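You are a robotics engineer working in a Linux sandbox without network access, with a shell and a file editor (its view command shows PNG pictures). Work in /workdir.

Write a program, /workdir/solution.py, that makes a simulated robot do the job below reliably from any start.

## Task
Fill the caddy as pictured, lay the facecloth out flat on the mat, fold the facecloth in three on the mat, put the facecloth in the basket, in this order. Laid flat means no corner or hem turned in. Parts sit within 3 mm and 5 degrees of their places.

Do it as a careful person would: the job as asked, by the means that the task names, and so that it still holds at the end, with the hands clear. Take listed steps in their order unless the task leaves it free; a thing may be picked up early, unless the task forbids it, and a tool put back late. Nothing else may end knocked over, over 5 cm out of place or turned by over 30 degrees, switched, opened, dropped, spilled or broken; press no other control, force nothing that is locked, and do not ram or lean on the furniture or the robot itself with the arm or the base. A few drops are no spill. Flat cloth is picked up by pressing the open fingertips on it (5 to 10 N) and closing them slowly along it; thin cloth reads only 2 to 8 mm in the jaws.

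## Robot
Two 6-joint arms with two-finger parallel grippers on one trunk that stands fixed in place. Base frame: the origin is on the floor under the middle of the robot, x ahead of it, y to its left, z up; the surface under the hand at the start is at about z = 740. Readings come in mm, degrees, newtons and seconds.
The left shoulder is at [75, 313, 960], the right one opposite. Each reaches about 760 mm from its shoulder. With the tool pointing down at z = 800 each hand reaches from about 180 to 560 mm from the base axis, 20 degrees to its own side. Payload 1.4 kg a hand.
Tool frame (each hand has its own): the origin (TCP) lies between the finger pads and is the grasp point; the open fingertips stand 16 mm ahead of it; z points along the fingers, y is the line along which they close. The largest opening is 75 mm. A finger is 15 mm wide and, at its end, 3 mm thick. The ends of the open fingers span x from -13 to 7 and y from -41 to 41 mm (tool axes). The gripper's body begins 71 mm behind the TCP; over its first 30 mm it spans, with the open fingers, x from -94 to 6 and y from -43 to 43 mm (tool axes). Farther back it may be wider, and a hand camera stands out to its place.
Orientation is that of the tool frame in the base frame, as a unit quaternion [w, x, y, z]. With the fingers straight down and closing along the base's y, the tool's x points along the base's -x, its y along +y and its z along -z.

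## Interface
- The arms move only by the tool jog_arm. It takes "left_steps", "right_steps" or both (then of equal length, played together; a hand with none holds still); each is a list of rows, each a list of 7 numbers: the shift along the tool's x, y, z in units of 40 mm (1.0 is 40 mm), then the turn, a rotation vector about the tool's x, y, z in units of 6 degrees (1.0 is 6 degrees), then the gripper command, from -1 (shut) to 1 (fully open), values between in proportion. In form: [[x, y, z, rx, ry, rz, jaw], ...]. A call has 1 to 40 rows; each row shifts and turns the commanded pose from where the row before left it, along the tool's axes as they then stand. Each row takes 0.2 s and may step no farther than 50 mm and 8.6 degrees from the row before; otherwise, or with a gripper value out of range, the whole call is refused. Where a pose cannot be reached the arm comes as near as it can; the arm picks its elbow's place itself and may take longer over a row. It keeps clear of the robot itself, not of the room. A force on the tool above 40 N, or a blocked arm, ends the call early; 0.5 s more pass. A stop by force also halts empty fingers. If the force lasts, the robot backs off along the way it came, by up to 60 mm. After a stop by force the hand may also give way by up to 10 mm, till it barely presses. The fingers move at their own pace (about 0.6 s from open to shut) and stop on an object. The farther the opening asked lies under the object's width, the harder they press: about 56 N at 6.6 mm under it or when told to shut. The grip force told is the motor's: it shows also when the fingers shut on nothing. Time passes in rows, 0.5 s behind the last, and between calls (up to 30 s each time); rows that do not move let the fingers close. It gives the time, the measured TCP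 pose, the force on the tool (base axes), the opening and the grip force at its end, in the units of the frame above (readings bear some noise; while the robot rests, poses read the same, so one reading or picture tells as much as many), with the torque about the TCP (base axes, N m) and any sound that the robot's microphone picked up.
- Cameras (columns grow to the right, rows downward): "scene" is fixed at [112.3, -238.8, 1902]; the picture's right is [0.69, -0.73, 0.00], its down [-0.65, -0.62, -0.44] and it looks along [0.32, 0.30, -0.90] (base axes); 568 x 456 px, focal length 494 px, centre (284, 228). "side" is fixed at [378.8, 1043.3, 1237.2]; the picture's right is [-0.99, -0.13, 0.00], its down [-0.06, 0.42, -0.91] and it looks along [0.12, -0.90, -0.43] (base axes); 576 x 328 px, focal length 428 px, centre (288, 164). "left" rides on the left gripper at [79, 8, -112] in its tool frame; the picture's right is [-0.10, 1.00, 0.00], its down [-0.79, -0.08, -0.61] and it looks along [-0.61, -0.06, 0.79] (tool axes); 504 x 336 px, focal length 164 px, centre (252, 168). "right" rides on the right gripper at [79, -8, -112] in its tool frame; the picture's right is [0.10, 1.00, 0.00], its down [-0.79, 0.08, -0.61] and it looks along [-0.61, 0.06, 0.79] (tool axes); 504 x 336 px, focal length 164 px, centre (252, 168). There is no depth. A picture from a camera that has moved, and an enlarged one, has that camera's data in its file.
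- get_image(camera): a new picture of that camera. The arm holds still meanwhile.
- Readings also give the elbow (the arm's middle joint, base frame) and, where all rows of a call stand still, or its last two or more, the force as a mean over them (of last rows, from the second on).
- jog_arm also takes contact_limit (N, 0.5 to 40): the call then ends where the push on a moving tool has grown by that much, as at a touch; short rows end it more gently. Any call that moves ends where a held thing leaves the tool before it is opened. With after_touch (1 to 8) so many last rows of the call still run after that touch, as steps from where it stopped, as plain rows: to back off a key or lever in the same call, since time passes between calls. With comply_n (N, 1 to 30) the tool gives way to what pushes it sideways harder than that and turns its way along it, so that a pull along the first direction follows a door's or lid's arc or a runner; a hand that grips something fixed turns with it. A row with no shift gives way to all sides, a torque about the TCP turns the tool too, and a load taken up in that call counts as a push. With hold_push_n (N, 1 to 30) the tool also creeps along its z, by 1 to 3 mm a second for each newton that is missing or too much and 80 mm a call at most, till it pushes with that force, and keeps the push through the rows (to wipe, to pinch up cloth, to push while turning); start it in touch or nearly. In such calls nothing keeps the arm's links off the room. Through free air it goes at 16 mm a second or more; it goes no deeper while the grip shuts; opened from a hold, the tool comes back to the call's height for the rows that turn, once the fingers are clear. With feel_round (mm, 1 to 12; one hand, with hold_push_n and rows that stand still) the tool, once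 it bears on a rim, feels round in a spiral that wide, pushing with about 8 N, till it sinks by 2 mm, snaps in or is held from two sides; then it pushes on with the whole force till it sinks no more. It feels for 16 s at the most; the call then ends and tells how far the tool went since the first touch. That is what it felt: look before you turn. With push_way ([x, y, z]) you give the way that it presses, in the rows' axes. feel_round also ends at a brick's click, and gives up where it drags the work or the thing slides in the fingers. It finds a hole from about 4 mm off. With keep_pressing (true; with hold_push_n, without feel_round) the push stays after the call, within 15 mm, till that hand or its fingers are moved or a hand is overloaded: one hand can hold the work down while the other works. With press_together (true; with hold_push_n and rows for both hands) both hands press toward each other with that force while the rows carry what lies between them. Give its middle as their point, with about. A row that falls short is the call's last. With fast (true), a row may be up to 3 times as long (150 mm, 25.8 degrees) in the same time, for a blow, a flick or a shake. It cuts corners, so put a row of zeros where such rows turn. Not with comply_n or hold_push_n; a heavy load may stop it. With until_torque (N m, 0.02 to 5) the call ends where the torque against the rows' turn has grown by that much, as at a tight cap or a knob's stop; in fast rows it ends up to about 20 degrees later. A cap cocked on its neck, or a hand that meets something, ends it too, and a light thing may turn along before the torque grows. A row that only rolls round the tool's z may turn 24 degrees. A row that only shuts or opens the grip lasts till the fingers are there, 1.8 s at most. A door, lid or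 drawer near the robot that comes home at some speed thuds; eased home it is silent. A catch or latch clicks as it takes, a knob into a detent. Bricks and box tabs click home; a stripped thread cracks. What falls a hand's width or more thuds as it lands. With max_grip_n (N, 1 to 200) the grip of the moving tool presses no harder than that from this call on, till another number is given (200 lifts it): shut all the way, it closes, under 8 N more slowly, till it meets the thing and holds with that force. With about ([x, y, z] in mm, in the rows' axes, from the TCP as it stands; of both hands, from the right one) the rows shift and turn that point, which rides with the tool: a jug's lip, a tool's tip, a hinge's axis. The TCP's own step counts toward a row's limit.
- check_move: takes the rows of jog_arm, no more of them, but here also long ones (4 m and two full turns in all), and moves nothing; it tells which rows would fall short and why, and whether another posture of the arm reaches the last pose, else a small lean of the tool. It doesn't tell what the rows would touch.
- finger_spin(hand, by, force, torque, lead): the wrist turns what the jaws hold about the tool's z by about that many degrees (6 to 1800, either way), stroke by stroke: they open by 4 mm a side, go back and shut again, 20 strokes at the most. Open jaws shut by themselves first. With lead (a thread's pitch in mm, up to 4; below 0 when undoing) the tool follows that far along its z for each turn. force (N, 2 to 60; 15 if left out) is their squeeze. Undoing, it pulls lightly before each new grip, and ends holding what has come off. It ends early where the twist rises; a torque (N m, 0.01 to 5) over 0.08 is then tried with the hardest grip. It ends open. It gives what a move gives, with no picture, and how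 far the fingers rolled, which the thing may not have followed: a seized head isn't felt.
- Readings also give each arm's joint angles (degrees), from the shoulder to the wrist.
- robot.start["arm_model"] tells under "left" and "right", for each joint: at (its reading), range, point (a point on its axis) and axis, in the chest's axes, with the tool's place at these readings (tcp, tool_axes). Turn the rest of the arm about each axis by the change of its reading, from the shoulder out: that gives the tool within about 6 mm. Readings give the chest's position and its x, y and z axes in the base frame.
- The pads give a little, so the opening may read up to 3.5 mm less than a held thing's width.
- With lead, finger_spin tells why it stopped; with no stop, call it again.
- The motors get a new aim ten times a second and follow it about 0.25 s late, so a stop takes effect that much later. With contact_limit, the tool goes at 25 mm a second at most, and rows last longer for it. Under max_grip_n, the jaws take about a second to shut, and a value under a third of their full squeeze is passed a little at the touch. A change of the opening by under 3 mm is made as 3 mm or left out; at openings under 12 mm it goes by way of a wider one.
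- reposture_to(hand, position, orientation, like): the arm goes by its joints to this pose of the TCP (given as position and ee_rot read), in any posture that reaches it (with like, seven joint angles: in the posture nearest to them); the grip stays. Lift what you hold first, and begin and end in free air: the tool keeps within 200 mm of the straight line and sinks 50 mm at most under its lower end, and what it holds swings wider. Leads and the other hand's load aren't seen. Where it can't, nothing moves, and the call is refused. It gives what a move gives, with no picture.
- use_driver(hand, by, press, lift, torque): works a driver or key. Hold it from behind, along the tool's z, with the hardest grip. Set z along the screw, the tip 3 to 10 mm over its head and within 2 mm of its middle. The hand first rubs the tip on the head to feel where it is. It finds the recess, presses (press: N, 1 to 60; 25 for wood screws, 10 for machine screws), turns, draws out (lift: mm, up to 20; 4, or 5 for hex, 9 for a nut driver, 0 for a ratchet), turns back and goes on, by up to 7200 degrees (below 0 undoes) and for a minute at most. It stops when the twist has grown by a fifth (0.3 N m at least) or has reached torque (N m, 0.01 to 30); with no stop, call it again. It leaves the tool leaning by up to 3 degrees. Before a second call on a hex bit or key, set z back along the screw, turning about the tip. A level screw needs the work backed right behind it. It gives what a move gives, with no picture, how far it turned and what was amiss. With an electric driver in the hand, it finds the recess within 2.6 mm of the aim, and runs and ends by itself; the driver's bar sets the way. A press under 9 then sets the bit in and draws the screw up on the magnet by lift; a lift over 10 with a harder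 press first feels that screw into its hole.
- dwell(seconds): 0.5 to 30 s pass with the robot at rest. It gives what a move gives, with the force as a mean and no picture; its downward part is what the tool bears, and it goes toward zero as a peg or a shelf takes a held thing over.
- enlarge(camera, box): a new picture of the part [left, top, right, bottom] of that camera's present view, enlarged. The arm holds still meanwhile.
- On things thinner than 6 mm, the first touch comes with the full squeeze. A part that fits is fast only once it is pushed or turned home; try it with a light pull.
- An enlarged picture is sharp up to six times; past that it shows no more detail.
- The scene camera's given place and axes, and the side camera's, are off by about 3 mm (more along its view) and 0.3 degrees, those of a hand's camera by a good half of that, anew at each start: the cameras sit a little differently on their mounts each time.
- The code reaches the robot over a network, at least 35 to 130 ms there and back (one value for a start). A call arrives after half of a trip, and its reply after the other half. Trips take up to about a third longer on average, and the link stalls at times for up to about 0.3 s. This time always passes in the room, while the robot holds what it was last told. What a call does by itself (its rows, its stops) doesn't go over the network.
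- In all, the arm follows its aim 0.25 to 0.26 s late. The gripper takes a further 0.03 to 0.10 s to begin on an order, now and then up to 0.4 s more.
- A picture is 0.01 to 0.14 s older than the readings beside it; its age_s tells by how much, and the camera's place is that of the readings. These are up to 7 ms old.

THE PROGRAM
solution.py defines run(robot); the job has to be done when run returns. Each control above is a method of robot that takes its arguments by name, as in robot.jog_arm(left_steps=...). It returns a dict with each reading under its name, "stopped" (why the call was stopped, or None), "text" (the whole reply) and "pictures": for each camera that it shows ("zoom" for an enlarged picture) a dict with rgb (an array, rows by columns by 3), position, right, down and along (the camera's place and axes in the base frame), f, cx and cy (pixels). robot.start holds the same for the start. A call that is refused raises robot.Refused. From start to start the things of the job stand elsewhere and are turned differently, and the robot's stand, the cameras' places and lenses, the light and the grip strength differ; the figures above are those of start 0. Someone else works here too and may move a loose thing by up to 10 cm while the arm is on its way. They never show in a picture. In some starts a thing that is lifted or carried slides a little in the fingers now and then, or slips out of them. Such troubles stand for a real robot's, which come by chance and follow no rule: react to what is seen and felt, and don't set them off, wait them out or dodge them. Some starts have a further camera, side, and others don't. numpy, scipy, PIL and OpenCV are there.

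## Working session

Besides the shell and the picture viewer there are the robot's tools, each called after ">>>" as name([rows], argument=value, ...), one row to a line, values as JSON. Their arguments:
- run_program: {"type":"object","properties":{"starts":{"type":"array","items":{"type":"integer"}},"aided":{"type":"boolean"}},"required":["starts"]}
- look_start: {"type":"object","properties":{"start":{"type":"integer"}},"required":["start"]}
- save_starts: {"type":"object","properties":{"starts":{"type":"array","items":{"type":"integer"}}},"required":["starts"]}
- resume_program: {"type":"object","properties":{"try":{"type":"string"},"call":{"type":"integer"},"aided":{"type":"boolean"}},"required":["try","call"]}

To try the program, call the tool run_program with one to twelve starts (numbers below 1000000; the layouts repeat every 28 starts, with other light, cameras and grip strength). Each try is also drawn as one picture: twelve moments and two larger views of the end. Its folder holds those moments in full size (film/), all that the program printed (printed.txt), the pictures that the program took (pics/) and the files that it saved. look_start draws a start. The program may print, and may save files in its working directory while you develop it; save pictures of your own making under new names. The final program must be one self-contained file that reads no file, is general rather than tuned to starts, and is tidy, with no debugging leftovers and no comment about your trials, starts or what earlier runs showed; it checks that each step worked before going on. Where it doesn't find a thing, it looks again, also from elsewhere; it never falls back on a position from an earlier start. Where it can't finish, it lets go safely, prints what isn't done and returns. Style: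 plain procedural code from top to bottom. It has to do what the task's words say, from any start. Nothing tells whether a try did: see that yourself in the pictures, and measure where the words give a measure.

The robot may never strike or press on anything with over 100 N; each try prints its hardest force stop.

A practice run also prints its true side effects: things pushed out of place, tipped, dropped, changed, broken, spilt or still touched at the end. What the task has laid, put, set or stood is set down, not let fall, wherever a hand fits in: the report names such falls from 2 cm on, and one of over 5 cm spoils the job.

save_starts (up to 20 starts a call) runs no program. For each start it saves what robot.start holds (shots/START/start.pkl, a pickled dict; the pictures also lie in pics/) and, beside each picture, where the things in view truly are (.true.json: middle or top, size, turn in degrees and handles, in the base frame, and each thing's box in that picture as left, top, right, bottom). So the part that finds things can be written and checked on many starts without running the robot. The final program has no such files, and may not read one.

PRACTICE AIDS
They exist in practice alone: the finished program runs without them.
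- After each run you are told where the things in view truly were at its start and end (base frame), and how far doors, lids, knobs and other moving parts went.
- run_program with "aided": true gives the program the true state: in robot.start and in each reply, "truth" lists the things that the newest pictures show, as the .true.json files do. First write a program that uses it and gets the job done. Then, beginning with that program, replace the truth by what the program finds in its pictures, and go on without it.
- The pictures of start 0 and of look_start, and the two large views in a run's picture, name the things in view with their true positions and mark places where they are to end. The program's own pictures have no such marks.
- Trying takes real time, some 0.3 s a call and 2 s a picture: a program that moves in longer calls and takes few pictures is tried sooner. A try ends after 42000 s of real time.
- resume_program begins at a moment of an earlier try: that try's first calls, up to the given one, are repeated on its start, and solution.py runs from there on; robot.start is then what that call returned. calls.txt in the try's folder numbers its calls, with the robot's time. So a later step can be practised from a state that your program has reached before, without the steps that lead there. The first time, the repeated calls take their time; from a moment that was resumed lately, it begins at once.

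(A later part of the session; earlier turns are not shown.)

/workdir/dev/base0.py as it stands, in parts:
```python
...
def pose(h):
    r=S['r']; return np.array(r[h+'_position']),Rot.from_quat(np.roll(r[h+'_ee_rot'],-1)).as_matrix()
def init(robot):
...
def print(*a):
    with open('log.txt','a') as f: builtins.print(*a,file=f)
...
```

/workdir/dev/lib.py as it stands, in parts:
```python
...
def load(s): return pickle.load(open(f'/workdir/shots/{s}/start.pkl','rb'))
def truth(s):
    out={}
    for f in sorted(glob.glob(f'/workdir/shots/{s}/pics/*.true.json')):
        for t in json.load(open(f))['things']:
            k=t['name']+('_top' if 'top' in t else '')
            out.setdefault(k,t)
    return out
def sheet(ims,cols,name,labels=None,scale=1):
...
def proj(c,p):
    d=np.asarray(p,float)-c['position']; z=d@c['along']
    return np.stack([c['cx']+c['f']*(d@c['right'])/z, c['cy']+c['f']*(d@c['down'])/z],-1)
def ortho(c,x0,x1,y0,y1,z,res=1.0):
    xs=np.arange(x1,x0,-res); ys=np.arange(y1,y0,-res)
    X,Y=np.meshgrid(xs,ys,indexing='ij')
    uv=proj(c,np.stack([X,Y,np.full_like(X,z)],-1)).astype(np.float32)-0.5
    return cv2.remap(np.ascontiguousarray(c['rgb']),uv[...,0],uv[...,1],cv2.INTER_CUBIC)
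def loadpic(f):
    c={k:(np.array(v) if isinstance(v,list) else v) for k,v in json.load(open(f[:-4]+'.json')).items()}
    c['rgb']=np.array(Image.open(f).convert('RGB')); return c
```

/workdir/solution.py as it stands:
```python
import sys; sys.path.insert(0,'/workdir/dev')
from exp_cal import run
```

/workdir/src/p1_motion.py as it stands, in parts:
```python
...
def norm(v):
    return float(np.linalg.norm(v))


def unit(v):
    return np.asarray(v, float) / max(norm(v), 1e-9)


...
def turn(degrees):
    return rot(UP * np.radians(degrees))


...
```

>>> run_program(starts=[1,2,4,6,8,9,11,14,18,21,26,27], aided=true)

```text
start 1: the program ran to its end; ended at 126 s after 115 calls; force stops 0; side effects: none; picture: runs/007_start1/film.png
truly, at the start (base frame, mm): orange shampoo bottle middle [573.0, 252.0, 778.0], turned -89.0 degrees; white lotion bottle middle [465.0, 434.0, 778.0], turned -108.0 degrees; pink soap pack middle [481.0, 322.0, 764.0], turned 171.0 degrees; blue dental kit middle [452.0, 212.0, 782.0], turned -121.0 degrees; facecloth middle [457.0, -395.0, 761.0], its own corners [[470.0, -399.0, 743.0], [448.0, -491.0, 743.0], [401.0, -517.0, 746.0], [426.0, -268.0, 743.0]], 29% lying open; mat top [570.0, -40.0, 744.0], turned -90.0 degrees; basket top [688.0, -441.0, 744.0], turned -89.0 degrees
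truly, at the end (base frame, mm): orange shampoo bottle middle [573.0, 252.0, 778.0], turned -89.0 degrees; white lotion bottle middle [465.0, 434.0, 778.0], turned -108.0 degrees; pink soap pack middle [481.0, 322.0, 764.0], turned 171.0 degrees; blue dental kit middle [452.0, 212.0, 782.0], turned -121.0 degrees; facecloth middle [457.0, -395.0, 761.0], its own corners [[470.0, -399.0, 743.0], [448.0, -491.0, 743.0], [401.0, -517.0, 746.0], [426.0, -268.0, 743.0]], 29% lying open; mat top [570.0, -40.0, 744.0], turned -90.0 degrees; basket top [688.0, -441.0, 744.0], turned -89.0 degrees

start 2: the program ran to its end; ended at 135 s after 121 calls; force stops 0; side effects: none; picture: runs/007_start2/film.png
truly, at the start (base frame, mm): orange shampoo bottle middle [435.0, 202.0, 778.0], turned 113.0 degrees; white lotion bottle middle [482.0, 260.0, 778.0], turned -6.0 degrees; pink soap pack middle [435.0, 353.0, 764.0], turned -98.0 degrees; blue dental kit middle [356.0, 259.0, 782.0], turned -98.0 degrees; facecloth middle [433.0, -424.0, 760.0], its own corners [[451.0, -426.0, 743.0], [431.0, -518.0, 743.0], [350.0, -536.0, 746.0], [412.0, -295.0, 743.0]], 32% lying open; mat top [470.0, -40.0, 744.0], turned -90.0 degrees; basket top [586.0, -434.0, 744.0], turned -82.0 degrees; onyx caddy middle [550.0, 260.0, 754.0], turned -90.0 degrees; basket middle [586.0, -434.0, 756.0], turned -82.0 degrees
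truly, at the end (base frame, mm): orange shampoo bottle middle [435.0, 202.0, 778.0], turned 113.0 degrees; white lotion bottle middle [482.0, 260.0, 778.0], turned -6.0 degrees; pink soap pack middle [435.0, 353.0, 764.0], turned -98.0 degrees; blue dental kit middle [356.0, 259.0, 782.0], turned -98.0 degrees; facecloth middle [433.0, -424.0, 760.0], its own corners [[451.0, -426.0, 743.0], [431.0, -518.0, 743.0], [350.0, -536.0, 746.0], [412.0, -295.0, 743.0]], 32% lying open; mat top [470.0, -40.0, 744.0], turned -90.0 degrees; basket top [586.0, -434.0, 744.0], turned -82.0 degrees; spectacle case middle [395.0, -785.0, 753.0], turned -4.0 degrees

start 4: the program ran to its end; ended at 136 s after 117 calls; force stops 0; side effects: none; picture: runs/007_start4/film.png
truly, at the start (base frame, mm): orange shampoo bottle middle [414.0, 233.0, 778.0], turned -97.0 degrees; white lotion bottle middle [334.0, 325.0, 778.0], turned 19.0 degrees; pink soap pack middle [267.0, 381.0, 764.0], turned -25.0 degrees; blue dental kit middle [404.0, 354.0, 782.0], turned -105.0 degrees; facecloth middle [358.0, -360.0, 766.0], its own corners [[361.0, -352.0, 742.0], [385.0, -454.0, 747.0], [410.0, -402.0, 797.0], [290.0, -248.0, 743.0]], 23% lying open; mat top [420.0, 10.0, 744.0], turned -90.0 degrees; basket top [538.0, -372.0, 744.0], turned -81.0 degrees; onyx caddy middle [500.0, 310.0, 754.0], turned -90.0 degrees
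truly, at the end (base frame, mm): orange shampoo bottle middle [414.0, 233.0, 778.0], turned -97.0 degrees; white lotion bottle middle [334.0, 325.0, 778.0], turned 19.0 degrees; pink soap pack middle [267.0, 381.0, 764.0], turned -25.0 degrees; blue dental kit middle [404.0, 354.0, 782.0], turned -105.0 degrees; facecloth middle [358.0, -360.0, 766.0], its own corners [[361.0, -352.0, 742.0], [385.0, -454.0, 747.0], [410.0, -402.0, 797.0], [290.0, -248.0, 743.0]], 23% lying open; mat top [420.0, 10.0, 744.0], turned -90.0 degrees; basket top [538.0, -372.0, 744.0], turned -81.0 degrees; spectacle case middle [345.0, -735.0, 753.0], turned -4.0 degrees; perfume middle [425.0, -650.0, 753.0], turned 2.0 degrees
truly, parts that move: mailer left inner wall turns from 90 (shut) to 0 (open) degrees: 0 at the start, 0 to 0 on the way, 0 at the end

start 6: the program ran to its end; ended at 117 s after 109 calls; force stops 0; side effects: none; picture: runs/007_start6/film.png
truly, at the start (base frame, mm): orange shampoo bottle middle [548.0, 449.0, 778.0], turned 27.0 degrees; white lotion bottle middle [459.0, 241.0, 778.0], turned 144.0 degrees; pink soap pack middle [389.0, 329.0, 764.0], turned -141.0 degrees; blue dental kit middle [316.0, 238.0, 782.0], turned -71.0 degrees; facecloth middle [356.0, -328.0, 762.0], its own corners [[366.0, -324.0, 742.0], [356.0, -424.0, 743.0], [349.0, -460.0, 744.0], [310.0, -199.0, 743.0]], 29% lying open; mat top [470.0, 10.0, 744.0], turned -90.0 degrees; basket top [565.0, -376.0, 744.0], turned -94.0 degrees; onyx caddy middle [550.0, 310.0, 754.0], turned -90.0 degrees; basket middle [565.0, -376.0, 756.0], turned -94.0 degrees
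truly, at the end (base frame, mm): orange shampoo bottle middle [548.0, 449.0, 778.0], turned 27.0 degrees; white lotion bottle middle [459.0, 241.0, 778.0], turned 144.0 degrees; pink soap pack middle [389.0, 329.0, 764.0], turned -141.0 degrees; blue dental kit middle [316.0, 238.0, 782.0], turned -71.0 degrees; facecloth middle [356.0, -328.0, 762.0], its own corners [[366.0, -324.0, 742.0], [356.0, -424.0, 743.0], [349.0, -460.0, 744.0], [310.0, -199.0, 743.0]], 29% lying open; mat top [470.0, 10.0, 744.0], turned -90.0 degrees; basket top [565.0, -376.0, 744.0], turned -94.0 degrees; spectacle case middle [395.0, -735.0, 753.0], turned -4.0 degrees; perfume middle [475.0, -650.0, 753.0], turned 2.0 degrees

start 8: the program ran to its end; ended at 137 s after 119 calls; force stops 0; side effects: none; picture: runs/007_start8/film.png
truly, at the start (base frame, mm): orange shampoo bottle middle [326.0, 220.0, 778.0], turned -160.0 degrees; white lotion bottle middle [445.0, 258.0, 778.0], turned -159.0 degrees; pink soap pack middle [461.0, 408.0, 764.0], turned 87.0 degrees; blue dental kit middle [425.0, 343.0, 782.0], turned -105.0 degrees; facecloth middle [374.0, -340.0, 761.0], its own corners [[389.0, -342.0, 743.0], [353.0, -430.0, 744.0], [288.0, -447.0, 744.0], [357.0, -219.0, 743.0]], 29% lying open; mat top [470.0, 10.0, 744.0], turned -90.0 degrees; basket top [586.0, -400.0, 744.0], turned -93.0 degrees; onyx caddy middle [550.0, 310.0, 754.0], turned -90.0 degrees
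truly, at the end (base frame, mm): orange shampoo bottle middle [326.0, 220.0, 778.0], turned -160.0 degrees; white lotion bottle middle [445.0, 258.0, 778.0], turned -159.0 degrees; pink soap pack middle [461.0, 408.0, 764.0], turned 87.0 degrees; blue dental kit middle [425.0, 343.0, 782.0], turned -105.0 degrees; facecloth middle [374.0, -340.0, 761.0], its own corners [[389.0, -342.0, 743.0], [353.0, -430.0, 744.0], [288.0, -447.0, 744.0], [357.0, -219.0, 743.0]], 29% lying open; mat top [470.0, 10.0, 744.0], turned -90.0 degrees; basket top [586.0, -400.0, 744.0], turned -93.0 degrees; spectacle case middle [395.0, -735.0, 753.0], turned -4.0 degrees; perfume middle [475.0, -650.0, 753.0], turned 2.0 degrees
truly, parts that move: mailer left inner wall turns from 90 (shut) to 0 (open) degrees: 0 at the start, 0 to 0 on the way, 0 at the end

start 9: the program ran to its end; ended at 132 s after 109 calls; force stops 0; side effects: none; picture: runs/007_start9/film.png
truly, at the start (base frame, mm): orange shampoo bottle middle [317.0, 456.0, 778.0], turned -65.0 degrees; white lotion bottle middle [412.0, 360.0, 778.0], turned -5.0 degrees; pink soap pack middle [435.0, 511.0, 764.0], turned -84.0 degrees; blue dental kit middle [346.0, 396.0, 782.0], turned -108.0 degrees; facecloth middle [415.0, -238.0, 765.0], its own corners [[434.0, -233.0, 743.0], [413.0, -321.0, 749.0], [454.0, -268.0, 802.0], [378.0, -113.0, 743.0]], 23% lying open; mat top [470.0, 110.0, 744.0], turned -90.0 degrees; basket top [593.0, -300.0, 744.0], turned -80.0 degrees; onyx caddy middle [550.0, 410.0, 754.0], turned -90.0 degrees
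truly, at the end (base frame, mm): orange shampoo bottle middle [317.0, 456.0, 778.0], turned -65.0 degrees; white lotion bottle middle [412.0, 360.0, 778.0], turned -5.0 degrees; pink soap pack middle [435.0, 511.0, 764.0], turned -84.0 degrees; blue dental kit middle [346.0, 396.0, 782.0], turned -108.0 degrees; facecloth middle [415.0, -238.0, 765.0], its own corners [[434.0, -233.0, 743.0], [413.0, -321.0, 749.0], [454.0, -268.0, 802.0], [378.0, -113.0, 743.0]], 23% lying open; mat top [470.0, 110.0, 744.0], turned -90.0 degrees; basket top [593.0, -300.0, 744.0], turned -80.0 degrees; spectacle case middle [395.0, -635.0, 753.0], turned -4.0 degrees; mailer left front ear middle [333.0, -829.0, 741.0], turned to -0.0 degrees (shut 90.0, open 0.0); perfume middle [475.0, -550.0, 753.0], turned 2.0 degrees; mailer left inner wall middle [423.0, -751.0, 741.0], turned to 0.0 degrees (shut 90.0, open 0.0); mailer left wall top middle [423.0, -785.0, 741.0], turned to 0.0 degrees (shut 90.0, open 0.0)
truly, parts that move: mailer left inner wall turns from 90 (shut) to 0 (open) degrees: 0 at the start, 0 to 0 on the way, 0 at the end; mailer left wall top turns from 90 (shut) to 0 (open) degrees: 0 at the start, 0 to 0 on the way, 0 at the end; mailer left front ear turns from 90 (shut) to 0 (open) degrees: -0 at the start, -0 to -0 on the way, -0 at the end; mailer left outer wall turns from 90 (shut) to 0 (open) degrees: -0 at the start, -0 to -0 on the way, -0 at the end

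start 11: the program ran to its end; ended at 129 s after 111 calls; force stops 0; side effects: none; picture: runs/007_start11/film.png
truly, at the start (base frame, mm): orange shampoo bottle middle [533.0, 408.0, 778.0], turned 8.0 degrees; white lotion bottle middle [392.0, 451.0, 778.0], turned 127.0 degrees; pink soap pack middle [506.0, 479.0, 764.0], turned 87.0 degrees; blue dental kit middle [358.0, 265.0, 782.0], turned -89.0 degrees; facecloth middle [399.0, -287.0, 760.0], its own corners [[425.0, -275.0, 743.0], [418.0, -372.0, 744.0], [336.0, -417.0, 769.0], [385.0, -153.0, 743.0]], 32% lying open; mat top [520.0, 60.0, 744.0], turned -90.0 degrees; basket top [595.0, -327.0, 744.0], turned -90.0 degrees; onyx caddy middle [600.0, 360.0, 754.0], turned -90.0 degrees
truly, at the end (base frame, mm): orange shampoo bottle middle [533.0, 408.0, 778.0], turned 8.0 degrees; white lotion bottle middle [392.0, 451.0, 778.0], turned 127.0 degrees; pink soap pack middle [506.0, 479.0, 764.0], turned 87.0 degrees; blue dental kit middle [358.0, 265.0, 782.0], turned -89.0 degrees; facecloth middle [399.0, -287.0, 760.0], its own corners [[425.0, -275.0, 743.0], [418.0, -372.0, 744.0], [336.0, -417.0, 769.0], [385.0, -153.0, 743.0]], 32% lying open; mat top [520.0, 60.0, 744.0], turned -90.0 degrees; basket top [595.0, -327.0, 744.0], turned -90.0 degrees; spectacle case middle [445.0, -685.0, 753.0], turned -4.0 degrees
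truly, parts that move: mailer left inner wall turns from 90 (shut) to 0 (open) degrees: 0 at the start, 0 to 0 on the way, 0 at the end; mailer left wall top turns from 90 (shut) to 0 (open) degrees: 0 at the start, 0 to 0 on the way, 0 at the end

start 14: the program ran to its end; ended at 126 s after 113 calls; force stops 0; side effects: none; picture: runs/007_start14/film.png
truly, at the start (base frame, mm): orange shampoo bottle middle [356.0, 324.0, 778.0], turned -154.0 degrees; white lotion bottle middle [462.0, 382.0, 778.0], turned -120.0 degrees; pink soap pack middle [320.0, 178.0, 764.0], turned -6.0 degrees; blue dental kit middle [454.0, 224.0, 782.0], turned -89.0 degrees; facecloth middle [369.0, -428.0, 762.0], its own corners [[387.0, -430.0, 743.0], [365.0, -522.0, 744.0], [399.0, -446.0, 801.0], [360.0, -295.0, 743.0]], 27% lying open; mat top [470.0, -40.0, 744.0], turned -90.0 degrees; basket top [564.0, -407.0, 744.0], turned -95.0 degrees; onyx caddy middle [550.0, 260.0, 754.0], turned -90.0 degrees
truly, at the end (base frame, mm): orange shampoo bottle middle [356.0, 324.0, 778.0], turned -154.0 degrees; white lotion bottle middle [462.0, 382.0, 778.0], turned -120.0 degrees; pink soap pack middle [320.0, 178.0, 764.0], turned -6.0 degrees; blue dental kit middle [454.0, 224.0, 782.0], turned -89.0 degrees; facecloth middle [369.0, -428.0, 762.0], its own corners [[387.0, -430.0, 743.0], [365.0, -522.0, 744.0], [399.0, -446.0, 801.0], [360.0, -295.0, 743.0]], 27% lying open; mat top [470.0, -40.0, 744.0], turned -90.0 degrees; basket top [564.0, -407.0, 744.0], turned -95.0 degrees; spectacle case middle [395.0, -785.0, 753.0], turned -4.0 degrees

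start 18: the program crashed; ended at 0 s after 1 calls; force stops 0; side effects: none; picture: runs/007_start18/film.png
truly, at the start (base frame, mm): orange shampoo bottle middle [308.0, 255.0, 778.0], turned -132.0 degrees; white lotion bottle middle [425.0, 339.0, 778.0], turned -28.0 degrees; pink soap pack middle [398.0, 425.0, 764.0], turned 134.0 degrees; blue dental kit middle [451.0, 244.0, 782.0], turned -117.0 degrees; facecloth middle [365.0, -348.0, 761.0], its own corners [[379.0, -351.0, 743.0], [343.0, -440.0, 743.0], [285.0, -459.0, 746.0], [352.0, -220.0, 743.0]], 29% lying open; mat top [470.0, 10.0, 744.0], turned -90.0 degrees; basket top [584.0, -416.0, 744.0], turned -79.0 degrees; onyx caddy middle [550.0, 310.0, 754.0], turned -90.0 degrees; basket middle [584.0, -416.0, 756.0], turned -79.0 degrees
truly, at the end (base frame, mm): orange shampoo bottle middle [308.0, 255.0, 778.0], turned -132.0 degrees; white lotion bottle middle [425.0, 339.0, 778.0], turned -28.0 degrees; pink soap pack middle [398.0, 425.0, 764.0], turned 134.0 degrees; blue dental kit middle [451.0, 244.0, 782.0], turned -117.0 degrees; facecloth middle [365.0, -348.0, 761.0], its own corners [[379.0, -351.0, 743.0], [343.0, -440.0, 743.0], [285.0, -459.0, 746.0], [352.0, -220.0, 743.0]], 29% lying open; mat top [470.0, 10.0, 744.0], turned -90.0 degrees; basket top [584.0, -416.0, 744.0], turned -79.0 degrees; onyx caddy middle [550.0, 310.0, 754.0], turned -90.0 degrees; basket middle [584.0, -416.0, 756.0], turned -79.0 degrees
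Traceback (most recent call last):
  File "/workdir/dev/exp_cal.py", line 15, in run
    park()
    ~~~~^^
  File "/workdir/dev/base0.py", line 73, in park
    go({h:(np.r_[S['cmd'][h][0][:2],max(900,S['cmd'][h][0][2])],S['cmd'][h][1],None) for h in hs})
    ~~^^^^^^^^^^^^^^^^^^^^^^^^^^^^^^^^^^^^^^^^^^^^^^^^^^^^^^^^^^^^^^^^^^^^^^^^^^^^^^^^^^^^^^^^^^^^
  File "/workdir/dev/base0.py", line 26, in go
    S['r']=S['robot'].jog_arm(**a,**kw)
           ~~~~~~~~~~~~~~~~~~^^^^^^^^^^
Refused: 1.0053333333333332 is not a number from -1 to 1

start 21: the program crashed; ended at 0 s after 1 calls; force stops 0; side effects: none; picture: runs/007_start21/film.png
truly, at the start (base frame, mm): orange shampoo bottle middle [563.0, 303.0, 778.0], turned -69.0 degrees; white lotion bottle middle [472.0, 338.0, 778.0], turned 28.0 degrees; pink soap pack middle [559.0, 196.0, 764.0], turned 88.0 degrees; blue dental kit middle [506.0, 265.0, 782.0], turned -107.0 degrees; facecloth middle [484.0, -419.0, 762.0], its own corners [[494.0, -416.0, 742.0], [512.0, -515.0, 743.0], [514.0, -548.0, 743.0], [403.0, -308.0, 743.0]], 30% lying open; mat top [570.0, -40.0, 744.0], turned -90.0 degrees; basket top [703.0, -433.0, 744.0], turned -94.0 degrees
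truly, at the end (base frame, mm): orange shampoo bottle middle [563.0, 303.0, 778.0], turned -69.0 degrees; white lotion bottle middle [472.0, 338.0, 778.0], turned 28.0 degrees; pink soap pack middle [559.0, 196.0, 764.0], turned 88.0 degrees; blue dental kit middle [506.0, 265.0, 782.0], turned -107.0 degrees; facecloth middle [484.0, -419.0, 762.0], its own corners [[494.0, -416.0, 742.0], [512.0, -515.0, 743.0], [514.0, -548.0, 743.0], [403.0, -308.0, 743.0]], 30% lying open; mat top [570.0, -40.0, 744.0], turned -90.0 degrees; basket top [703.0, -433.0, 744.0], turned -94.0 degrees
Traceback (most recent call last):
  File "/workdir/dev/exp_cal.py", line 15, in run
    park()
    ~~~~^^
  File "/workdir/dev/base0.py", line 73, in park
    go({h:(np.r_[S['cmd'][h][0][:2],max(900,S['cmd'][h][0][2])],S['cmd'][h][1],None) for h in hs})
    ~~^^^^^^^^^^^^^^^^^^^^^^^^^^^^^^^^^^^^^^^^^^^^^^^^^^^^^^^^^^^^^^^^^^^^^^^^^^^^^^^^^^^^^^^^^^^^
  File "/workdir/dev/base0.py", line 26, in go
    S['r']=S['robot'].jog_arm(**a,**kw)
           ~~~~~~~~~~~~~~~~~~^^^^^^^^^^
Refused: 1.0026666666666664 is not a number from -1 to 1

start 26: the program ran to its end; ended at 126 s after 113 calls; force stops 0; side effects: none; picture: runs/007_start26/film.png
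truly, at the start (base frame, mm): orange shampoo bottle middle [350.0, 329.0, 778.0], turned -52.0 degrees; white lotion bottle middle [471.0, 194.0, 778.0], turned -82.0 degrees; pink soap pack middle [305.0, 186.0, 764.0], turned 89.0 degrees; blue dental kit middle [469.0, 278.0, 782.0], turned -55.0 degrees; facecloth middle [344.0, -380.0, 760.0], its own corners [[372.0, -369.0, 743.0], [356.0, -463.0, 744.0], [295.0, -514.0, 773.0], [317.0, -248.0, 743.0]], 32% lying open; mat top [470.0, -40.0, 744.0], turned -90.0 degrees; basket top [566.0, -470.0, 744.0], turned -85.0 degrees; onyx caddy middle [550.0, 260.0, 754.0], turned -90.0 degrees
truly, at the end (base frame, mm): orange shampoo bottle middle [350.0, 329.0, 778.0], turned -52.0 degrees; white lotion bottle middle [471.0, 194.0, 778.0], turned -82.0 degrees; pink soap pack middle [305.0, 186.0, 764.0], turned 89.0 degrees; blue dental kit middle [469.0, 278.0, 782.0], turned -55.0 degrees; facecloth middle [344.0, -380.0, 760.0], its own corners [[372.0, -369.0, 743.0], [356.0, -463.0, 744.0], [295.0, -514.0, 773.0], [317.0, -248.0, 743.0]], 32% lying open; mat top [470.0, -40.0, 744.0], turned -90.0 degrees; basket top [566.0, -470.0, 744.0], turned -85.0 degrees; spectacle case middle [395.0, -785.0, 753.0], turned -4.0 degrees; perfume middle [475.0, -700.0, 753.0], turned 2.0 degrees

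start 27: the program ran to its end; ended at 117 s after 107 calls; force stops 0; side effects: none; picture: runs/007_start27/film.png
truly, at the start (base frame, mm): orange shampoo bottle middle [306.0, 400.0, 778.0], turned 133.0 degrees; white lotion bottle middle [425.0, 325.0, 778.0], turned -3.0 degrees; pink soap pack middle [434.0, 478.0, 764.0], turned -88.0 degrees; blue dental kit middle [359.0, 386.0, 782.0], turned -112.0 degrees; facecloth middle [426.0, -285.0, 761.0], its own corners [[441.0, -289.0, 742.0], [403.0, -379.0, 746.0], [358.0, -404.0, 744.0], [416.0, -147.0, 743.0]], 30% lying open; mat top [470.0, 110.0, 744.0], turned -90.0 degrees; basket top [603.0, -309.0, 744.0], turned -84.0 degrees; onyx caddy middle [550.0, 410.0, 754.0], turned -90.0 degrees
truly, at the end (base frame, mm): orange shampoo bottle middle [306.0, 400.0, 778.0], turned 133.0 degrees; white lotion bottle middle [425.0, 325.0, 778.0], turned -3.0 degrees; pink soap pack middle [434.0, 478.0, 764.0], turned -88.0 degrees; blue dental kit middle [359.0, 386.0, 782.0], turned -112.0 degrees; facecloth middle [426.0, -285.0, 761.0], its own corners [[441.0, -289.0, 742.0], [403.0, -379.0, 746.0], [358.0, -404.0, 744.0], [416.0, -147.0, 743.0]], 30% lying open; mat top [470.0, 110.0, 744.0], turned -90.0 degrees; basket top [603.0, -309.0, 744.0], turned -84.0 degrees; spectacle case middle [395.0, -635.0, 753.0], turned -4.0 degrees; mailer left front ear middle [333.0, -829.0, 741.0], turned to -0.0 degrees (shut 90.0, open 0.0); perfume middle [475.0, -550.0, 753.0], turned 2.0 degrees; mailer left inner wall middle [422.0, -751.0, 741.0], turned to 0.0 degrees (shut 90.0, open 0.0); mailer left wall top middle [422.0, -785.0, 741.0], turned to 0.0 degrees (shut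 90.0, open 0.0)
truly, parts that move: mailer left inner wall turns from 90 (shut) to 0 (open) degrees: 0 at the start, 0 to 0 on the way, 0 at the end; mailer left wall top turns from 90 (shut) to 0 (open) degrees: 0 at the start, 0 to 0 on the way, 0 at the end; mailer left front ear turns from 90 (shut) to 0 (open) degrees: -0 at the start, -0 to -0 on the way, -0 at the end; mailer left outer wall turns from 90 (shut) to 0 (open) degrees: -0 at the start, -0 to -0 on the way, -0 at the end
```

```bash
cd /workdir; grep -h wall runs/007*/log.txt
python3 -c "
import sys; sys.path.insert(0,'dev')
from lib import *
ims=[]
for s in (1,8,26):
    D=pickle.load(open(f'runs/007_start{s}/cal.pkl','rb'))
    ims+=[D['z_items']['rgb'],D['z_caddy']['rgb'],D['cad_zoom']['rgb'],D['hand'][1]['pic']['rgb']]
sheet(ims,4,'v/a.png',None,0.8)
"
```

```text
wall 392.48751401901245
wall 406.20270323753357
wall 409.3845021724701
wall 441.4553232192993
wall 420.9070315361023
wall 400.6927626132965
wall 417.7608094215393
wall 364.9900016784668
wall 406.3285405635834
wall 410.89899349212646
```

View /workdir/v/a.png

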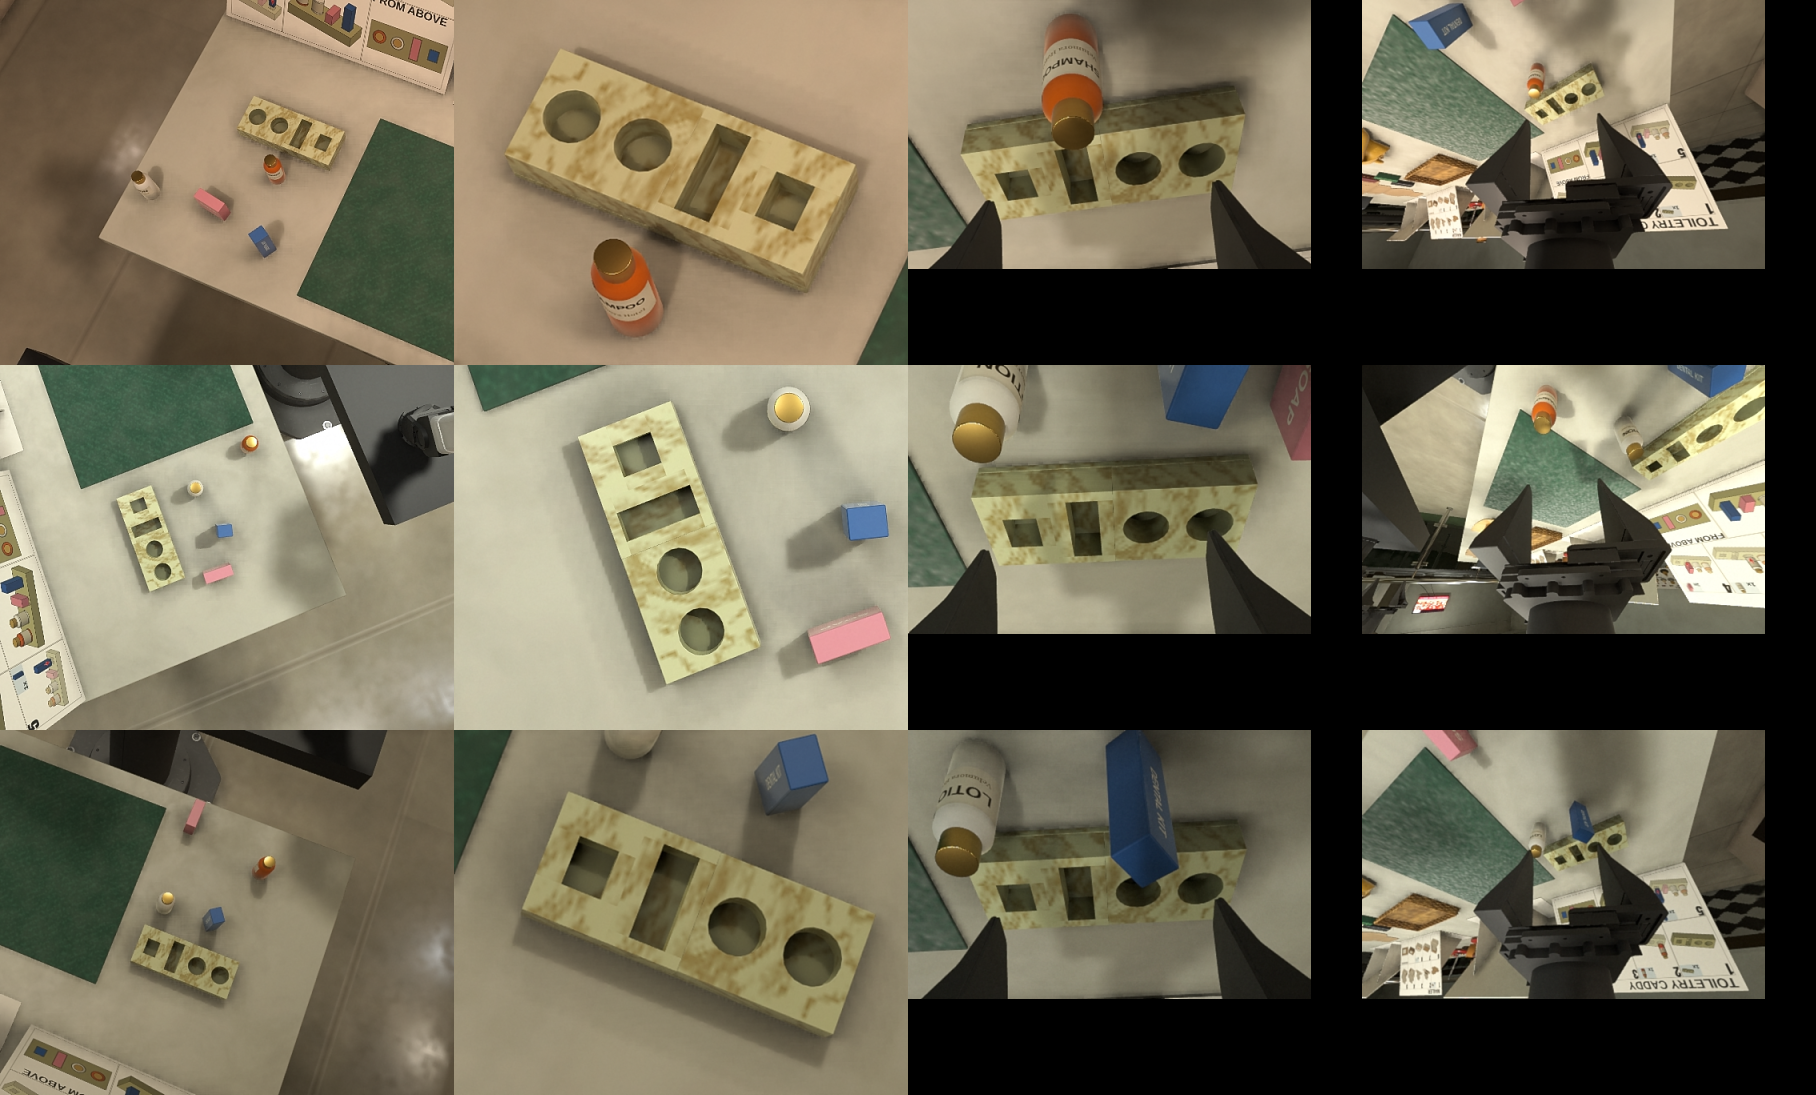

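```bash
cd /workdir; cat > dev/t_geo.py <<'E'
import sys; sys.path.insert(0,'dev')
from lib import *
ims=[]
for s in (8,9,27,4,26,14,11,6):
    D=pickle.load(open(f'runs/007_start{s}/cal.pkl','rb')); m=np.array(truth(s)['mat_top']['top'])+[80,300,0]
    o=ortho(D['z_caddy'],m[0]-55,m[0]+55,m[1]-105,m[1]+105,768,0.2)
    g=cv2.GaussianBlur(o.astype(np.float32),(0,0),1)
    v=g[...,0]; 
    from scipy import ndimage
    top=np.percentile(v[225:325,300:750],85)
    lab,n=ndimage.label(cv2.morphologyEx((g[...,1]<0.68*np.percentile(g[225:325,300:750,1],85)).astype(np.uint8),cv2.MORPH_OPEN,np.ones((3,3))))
    out=[]
    for y in (58,20,-20,-58):
        i=lab[275,int((105-y)/0.2)]
        yy,xx=np.nonzero(lab==i); out.append((round(55-(yy.min()+yy.max())*.1,1),round(105-(xx.min()+xx.max())*.1,1),round((np.ptp(yy)+1)*.2,1),round((np.ptp(xx)+1)*.2,1)))
    print(s,np.array(out).tolist())
    ims.append(o)
o=ims[0].copy()
for k in range(0,1050,50): cv2.line(o,(k+25,0),(k+25,8),(255,0,0))
sheet([ims[0],cv2.resize(loadpic('runs/003_start0/pics/005_zoom.png')['rgb'][40:328,280:480],None,fx=2,fy=2,interpolation=cv2.INTER_CUBIC)],2,'v/a.png',None,0.8)
E
python3 dev/t_geo.py
```

```text
8 [[7.5, 56.1, 29.2, 30.0], [7.8, 15.3, 30.2, 30.0], [7.7, -24.7, 52.0, 20.0], [7.5, -65.7, 26.8, 22.0]]
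9 [[2.6, 67.4, 29.8, 30.2], [3.0, 26.4, 30.2, 30.2], [2.9, -13.8, 52.0, 20.2], [3.0, -54.9, 27.0, 22.0]]
27 [[2.0, 71.6, 29.8, 29.8], [2.3, 30.6, 30.0, 29.8], [0.1, 0.1, 110.0, 210.0], [2.4, -50.5, 27.0, 22.0]]
4 [[5.7, 63.0, 29.6, 29.8], [5.6, 22.1, 29.8, 30.0], [5.3, -17.7, 52.0, 20.0], [5.1, -58.6, 26.8, 21.8]]
26 [[-2.5, 67.8, 30.0, 30.2], [-2.3, 27.0, 30.4, 30.2], [-2.4, -13.1, 52.2, 20.0], [-2.4, -54.0, 27.0, 21.8]]
14 [[-1.4, 55.9, 29.8, 29.6], [-1.2, 14.9, 30.2, 29.6], [-1.2, -24.9, 51.8, 20.0], [-1.1, -65.8, 26.8, 21.8]]
11 [[-0.8, 66.2, 29.8, 29.8], [-0.4, 25.4, 30.2, 30.2], [-0.3, -14.6, 52.0, 20.2], [0.0, -55.7, 27.0, 22.0]]
6 [[-8.2, 63.3, 29.8, 30.0], [-8.0, 22.3, 30.2, 30.0], [-8.2, -17.8, 52.2, 20.2], [-8.2, -58.8, 27.0, 22.2]]
```

View /workdir/v/a.png

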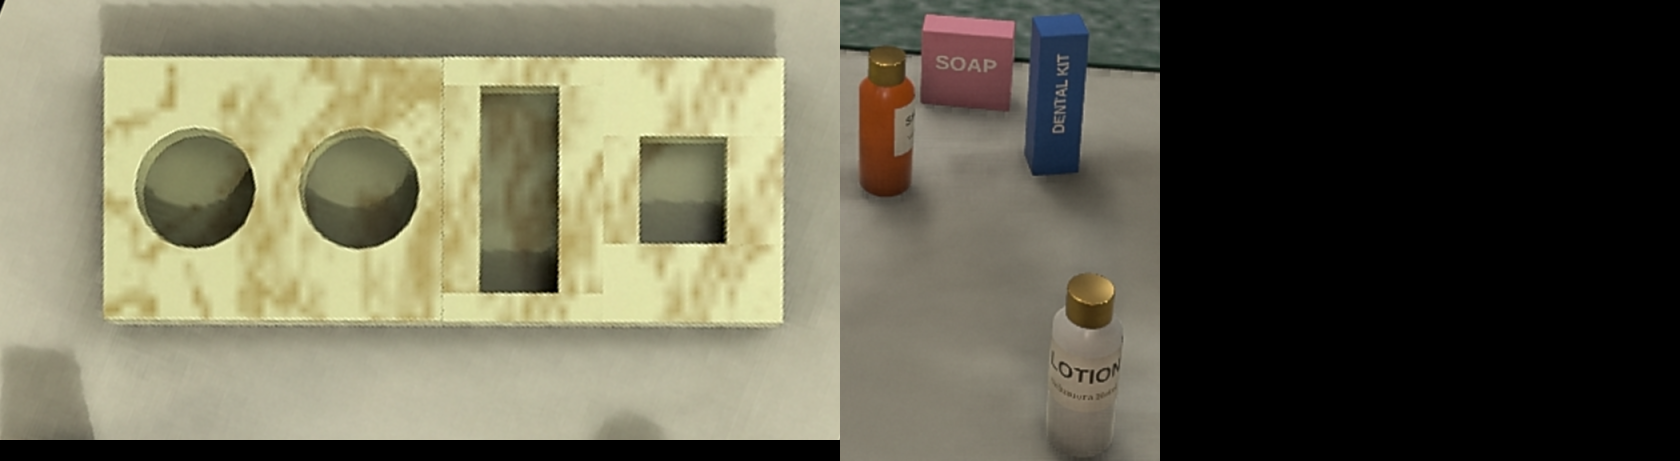

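```bash
cd /workdir
cat > src/p3_vision.py <<'E'


# ---------------------------------------------------------------- cameras and edge fitting

def camera_axes(cam):
    return Rotation.from_matrix(np.array([cam["right"], cam["down"], cam["along"]]).T).as_matrix()


def placed(cam, position, axes):
    return dict(cam, position=position, right=axes[:, 0], down=axes[:, 1], along=axes[:, 2])


def project(cam, points):
    d = np.asarray(points, float) - cam["position"]
    depth = np.maximum(d @ cam["along"], 1.0)
    return np.stack([cam["cx"] + cam["f"] * (d @ cam["right"]) / depth,
                     cam["cy"] + cam["f"] * (d @ cam["down"]) / depth], -1)


def on_level(cam, pixels, z):
    """Where the rays through these pixels meet the height z."""
    uv = (np.asarray(pixels, float) - [cam["cx"], cam["cy"]]) / cam["f"]
    rays = uv[..., :1] * cam["right"] + uv[..., 1:] * cam["down"] + cam["along"]
    return cam["position"] + rays * (z - cam["position"][2]) / np.minimum(rays[..., 2:], -1e-3)


def in_picture(cam, pixels, margin=0):
    height, width = cam["rgb"].shape[:2]
    return ((pixels > margin) & (pixels < [width - margin, height - margin])).all(-1)


def sample(image, pixels):
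    uv = (pixels - 0.5).astype(np.float32)
    return cv2.remap(image, uv[..., 0], uv[..., 1], cv2.INTER_LINEAR, borderMode=cv2.BORDER_REPLICATE)


def balanced(cam):
    """The picture in units of the table's colour, which is the commonest pale, nearly grey one."""
    rgb = cam["rgb"].astype(np.float32)
    pixels = rgb[::3, ::3].reshape(-1, 3) + 1
    light = pixels.mean(1)
    grey = pixels.min(1) > 0.62 * pixels.max(1)
    pale = grey & (light > 0.6 * np.percentile(light, 95))
    return rgb / np.median(pixels[pale] if pale.sum() > 100 else light[:, None], axis=0).astype(np.float32)


def segment(a, b, spacing):
    """Points along an edge and its direction; the inside lies to the left, seen from outside the body."""
    count = max(2, int(norm(b - a) / spacing))
    share = (np.arange(count)[:, None] + 0.5) / count
    return np.stack([a + share * (b - a), np.tile(unit(b - a), (count, 1))], 1)


def rectangle(sx, sy, z, spacing, y=0.0):
    c = [vec(a * sx / 2, y + b * sy / 2, z) for a, b in ((1, 1), (-1, 1), (-1, -1), (1, -1))]
    return [segment(c[i], c[(i + 1) % 4], spacing) for i in range(4)]


def circle(radius, z, count, y=0.0):
    a = np.linspace(0, 2 * np.pi, count, endpoint=False)
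    return np.stack([np.c_[radius * np.cos(a), y + radius * np.sin(a), z + 0 * a],
                     np.c_[-np.sin(a), np.cos(a), 0 * a]], 1)


def posed(edges, origin, R):
    return np.stack([edges[:, 0] @ R.T + origin, edges[:, 1] @ R.T], 1)


def edge_pixels(cam, edges):
    """The edge points in the picture and their outward normals."""
    uv = project(cam, edges[:, 0])
    along = project(cam, edges[:, 0] + 0.2 * edges[:, 1]) - uv
    along /= np.linalg.norm(along, axis=1, keepdims=True) + 1e-9
    return uv, np.c_[-along[:, 1], along[:, 0]]


def search_edges(image, uv, normals, reach, kinds, score):
    """For each point the offset along its normal of the best edge within reach, and its strength."""
    offsets = np.arange(-reach - 3.5, reach + 3.51, 0.5)
    lines = sample(image, uv[:, None] + normals[:, None] * offsets[:, None])
    wide = ndimage.uniform_filter1d(lines, 3, axis=1)
    step = ndimage.gaussian_filter1d(lines, 1.6, axis=1, order=1)[:, 6:-6] * 4
    value = score(kinds[:, None], wide[:, :-12], wide[:, 12:], step)
    offsets = offsets[6:-6]
    best = np.clip((value * (1 - 0.5 * (offsets / (reach + 1)) ** 2)).argmax(1), 1, len(offsets) - 2)
    rows = np.arange(len(uv))
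    for _ in range(2):
        best = np.clip(best + np.array([value[rows, best + k] for k in (-1, 0, 1)]).argmax(0) - 1, 1, len(offsets) - 2)
    a, b, c = (value[rows, best + k] for k in (-1, 0, 1))
    peak = (b >= a) & (b >= c)
    return offsets[best] + 0.25 * (a - c) / np.minimum(a - 2 * b + c, -1e-6) * peak, np.maximum(b, 0) * peak


def fit_edges(image, model, x, spread, reaches, score, prior=None):
    """Fit the parameters x so that model(x) = (camera, edges, kinds, visible) lies on the picture's edges.

    Returns the parameters, the kinds of the visible points, which of those found their edge, and the covariance.
    """
    x, spread = np.array(x, float), np.array(spread, float)
    prior = x.copy() if prior is None else np.array(prior, float)
    for reach in reaches:
        cam, edges, kinds, visible = model(x)
        uv, normals = edge_pixels(cam, edges)
        use = visible & in_picture(cam, uv, 4)
        if use.sum() < 6:
            return x, kinds[use], np.zeros(use.sum(), bool), np.diag(spread ** 2)
        uv, normals = uv[use], normals[use]
        offset, strength = search_edges(image, uv, normals, reach, kinds[use], score)
        J = np.zeros((len(uv), len(x)))
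        for i, nudge in enumerate(np.diag(spread * 0.01)):
            cam, edges = model(x + nudge)[:2]
            J[:, i] = ((project(cam, edges[use, 0]) - uv) * normals).sum(1) * 100
        step = np.zeros(len(x))
        for scale in np.geomspace(reach / 2, max(0.5, reach / 6), 8):
            weight = np.clip(strength - 0.3, 0, 1) / (1 + ((offset - J @ step) / scale) ** 2) ** 2 / scale ** 2 / 4
            H = J.T @ (J * weight[:, None]) + np.eye(len(x))
            step = np.linalg.solve(H, J.T @ (weight * offset) + (prior - x) / spread)
        x = x + step * spread
    found = (strength > 0.5) & (np.abs(offset - J @ step) < 1.0)
    return x, kinds[use], found, np.linalg.inv(H) * np.outer(spread, spread)


def edge_support(image, cam, edges, kinds, visible, score, gap):
    """How well the edges lie on the picture, judged from colours gap pixels to either side."""
    uv, normals = edge_pixels(cam, edges)
    inner, outer = sample(image, uv + gap * np.stack([-normals, normals]))
    value = np.clip(score(kinds, inner, outer, outer - inner), 0, 1.5)
    return float((value * (visible & in_picture(cam, uv, 2))).sum())


def ramp(value, low, high):
    return np.clip((value - low) / (high - low), 0, 1)


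def lightness(c):
    return c.mean(-1)


def greenness(c):
    return (c[..., 1] - c[..., 0]) / (lightness(c) + 0.05)


def yellowness(c):
    return ((c[..., 0] + c[..., 1]) / 2 - c[..., 2]) / (lightness(c) + 0.05)
E
cat > src/p4_world.py <<'E'


# ---------------------------------------------------------------- the mat and the caddy as landmarks

MAT_SIZE, MAT_TOP = (340.0, 350.0), TABLE + 4
CADDY_SIZE, CADDY_TOP = (66.0, 170.0), TABLE + 28
POCKETS = {"shampoo": (62.0, 30.0, None), "lotion": (21.0, 30.0, None),
           "soap": (-19.0, 52.0, 20.0), "dental kit": (-60.0, 27.0, 22.0)}
MAT_EDGE, CADDY_EDGE, POCKET_EDGE = 0, 1, 2
MAT_EDGES = np.concatenate(rectangle(*MAT_SIZE, MAT_TOP, 7))
CADDY_EDGES = np.concatenate(rectangle(*CADDY_SIZE, CADDY_TOP, 4))
POCKET_EDGES = np.concatenate([circle(a / 2, CADDY_TOP, 36, y) if b is None
                               else np.concatenate(rectangle(a, b, CADDY_TOP, 2.6, y)) for y, a, b in POCKETS.values()])


def landmark_score(kinds, inner, outer, step):
    """Edge strength for the green mat on the table, the caddy's top, and its dark pockets; about 1 is clear."""
    rise = lightness(step)
    mat = rise / 0.1 * ramp(greenness(inner), 0.03, 0.12) * ramp(-greenness(outer), -0.12, -0.06) \
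        * ramp(lightness(outer), 0.35, 0.55) * ramp(-yellowness(outer), -0.25, -0.15)
    on_top = ramp(yellowness(inner), 0.08, 0.18) * ramp(lightness(inner), 0.35, 0.55) * ramp(greenness(inner), -0.3, -0.2)
    rim = (np.abs(rise) / 0.15 + np.maximum(0, step[..., 2] - step[..., 1]) / 0.08) * on_top * ramp(lightness(outer), 0.15, 0.25)
    pocket = rise / 0.12 * ramp(yellowness(outer), 0.08, 0.18) * ramp(greenness(outer), -0.3, -0.2) \
        * ramp(lightness(outer) / (lightness(inner) + 0.01), 1.15, 1.5) * ramp(yellowness(inner), 0.0, 0.1)
    return np.where(kinds == MAT_EDGE, mat, np.where(kinds == CADDY_EDGE, rim, pocket))


def landmark_edges(cam, mat=None, caddy=None):
    """Edges of the mat and the caddy, each given as (x, y, yaw), as this camera sees them."""
    edges, kinds = [], []
    if mat is not None:
        e = posed(MAT_EDGES, at(mat, 0), turn(mat[2]))
        facing = (np.cross(e[:, 1], UP) * (cam["position"] - e[:, 0])).sum(1) > 0
        e[facing, 0, 2] = TABLE
        edges.append(e)
        kinds.append(np.full(len(e), MAT_EDGE))
    if caddy is not None:
        for kind, local in ((CADDY_EDGE, CADDY_EDGES), (POCKET_EDGE, POCKET_EDGES)):
            edges.append(posed(local, at(caddy, 0), turn(caddy[2])))
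            kinds.append(np.full(len(local), kind))
    edges = np.concatenate(edges)
    return cam, edges, np.concatenate(kinds), (edges[:, 0] - cam["position"]) @ cam["along"] > 30


def nudged(cam, x, pivot):
    """The camera shifted by x[:3] (mm) and turned about the pivot by x[3:] (degrees)."""
    Q = rot(np.radians(x[3:6]))
    return placed(cam, pivot + x[:3] + Q @ (cam["position"] - pivot), Q @ camera_axes(cam))
E
cat > dev/build.py <<'E'
import glob
def source(): return ''.join(open(f).read() for f in sorted(glob.glob('/workdir/src/p*.py')))
def load(ns): exec(compile(source(),'/workdir/dev/_all.py','exec'),ns); open('/workdir/dev/_all.py','w').write(source())
if __name__=='__main__': open('/workdir/solution.py','w').write(source())
E
cat > dev/t_cal.py <<'E'
import sys; sys.path.insert(0,'/workdir/dev')
from lib import *
import build; build.load(globals())
np.set_printoptions(precision=1,suppress=True,linewidth=200)
import itertools
def draw(cam,edges,vis=None,col=(255,0,255),im=None,k=1):
    im=cv2.resize(cam['rgb'],None,fx=k,fy=k) if im is None else im
    uv=project(cam,edges[:,0])
    for i,p in enumerate(uv):
        if (vis is None or vis[i]) and abs(p).max()<3000: cv2.circle(im,(int(p[0]*k),int(p[1]*k)),1 if k>1 else 0,col,-1)
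    return im
if __name__=='__main__':
  out={}; ims=[]; lab=[]
  for s in (1,2,4,6,8,9,11,14,26,27):
    D=pickle.load(open(f'runs/007_start{s}/cal.pkl','rb')); m=truth(s)['mat_top']['top']; mat=vec(m[0],m[1],0); cad=mat+[80,300,0]
    out[s]=[]
    for e in D['hand']:
        cam=e['pic']; h=e['h']; img=balanced(cam); P=np.array(e['r2'][h+'_position'])
        model=lambda x: landmark_edges(nudged(cam,x,P),mat,cad)
        bl=cv2.GaussianBlur(img,(0,0),1.5)
        c=sorted(((edge_support(bl,*model(vec(0,0,0,*w)),landmark_score,4),w) for w in itertools.product(np.arange(-6,6.1,3),repeat=3)),reverse=True)
        best=None
        for _,w in c[:3]:
            x,k,f,C=fit_edges(img,model,vec(0,0,0,*w),[10,10,10,4,4,4],[12,8,5,3,2,2],landmark_score,np.zeros(6))
            if best is None or f.sum()>best[2].sum(): best=(x,k,f,C)
        x,k,f,C=best
        out[s].append(dict(h=h,x=x,C=C,n=f.sum(),P=P,e={a:b for a,b in e.items() if a!='pic'},cam={a:b for a,b in cam.items() if a!='rgb'}))
        if s==1:
            print(s,h,x,np.sqrt(np.diag(C)),[int(f[k==i].sum()) for i in range(3)])
            c2,ed,_,v=model(x); ims.append(draw(c2,ed,v)); 
  pickle.dump(out,open('dev/calfit.pkl','wb'))
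  sheet(ims[:8]+ims[16:20],4,'v/a.png',None,0.9)
E
time python3 dev/t_cal.py
```

```text
Traceback (most recent call last):
  File "/workdir/dev/t_cal.py", line 18, in <module>
    cam=e['pic']; h=e['h']; img=balanced(cam); P=np.array(e['r2'][h+'_position'])
                                                          ~~~~~~~^^^^^^^^^^^^^^^
KeyError: 'left_position'

real	0m0.418s
user	0m0.538s
sys	0m0.065s
```

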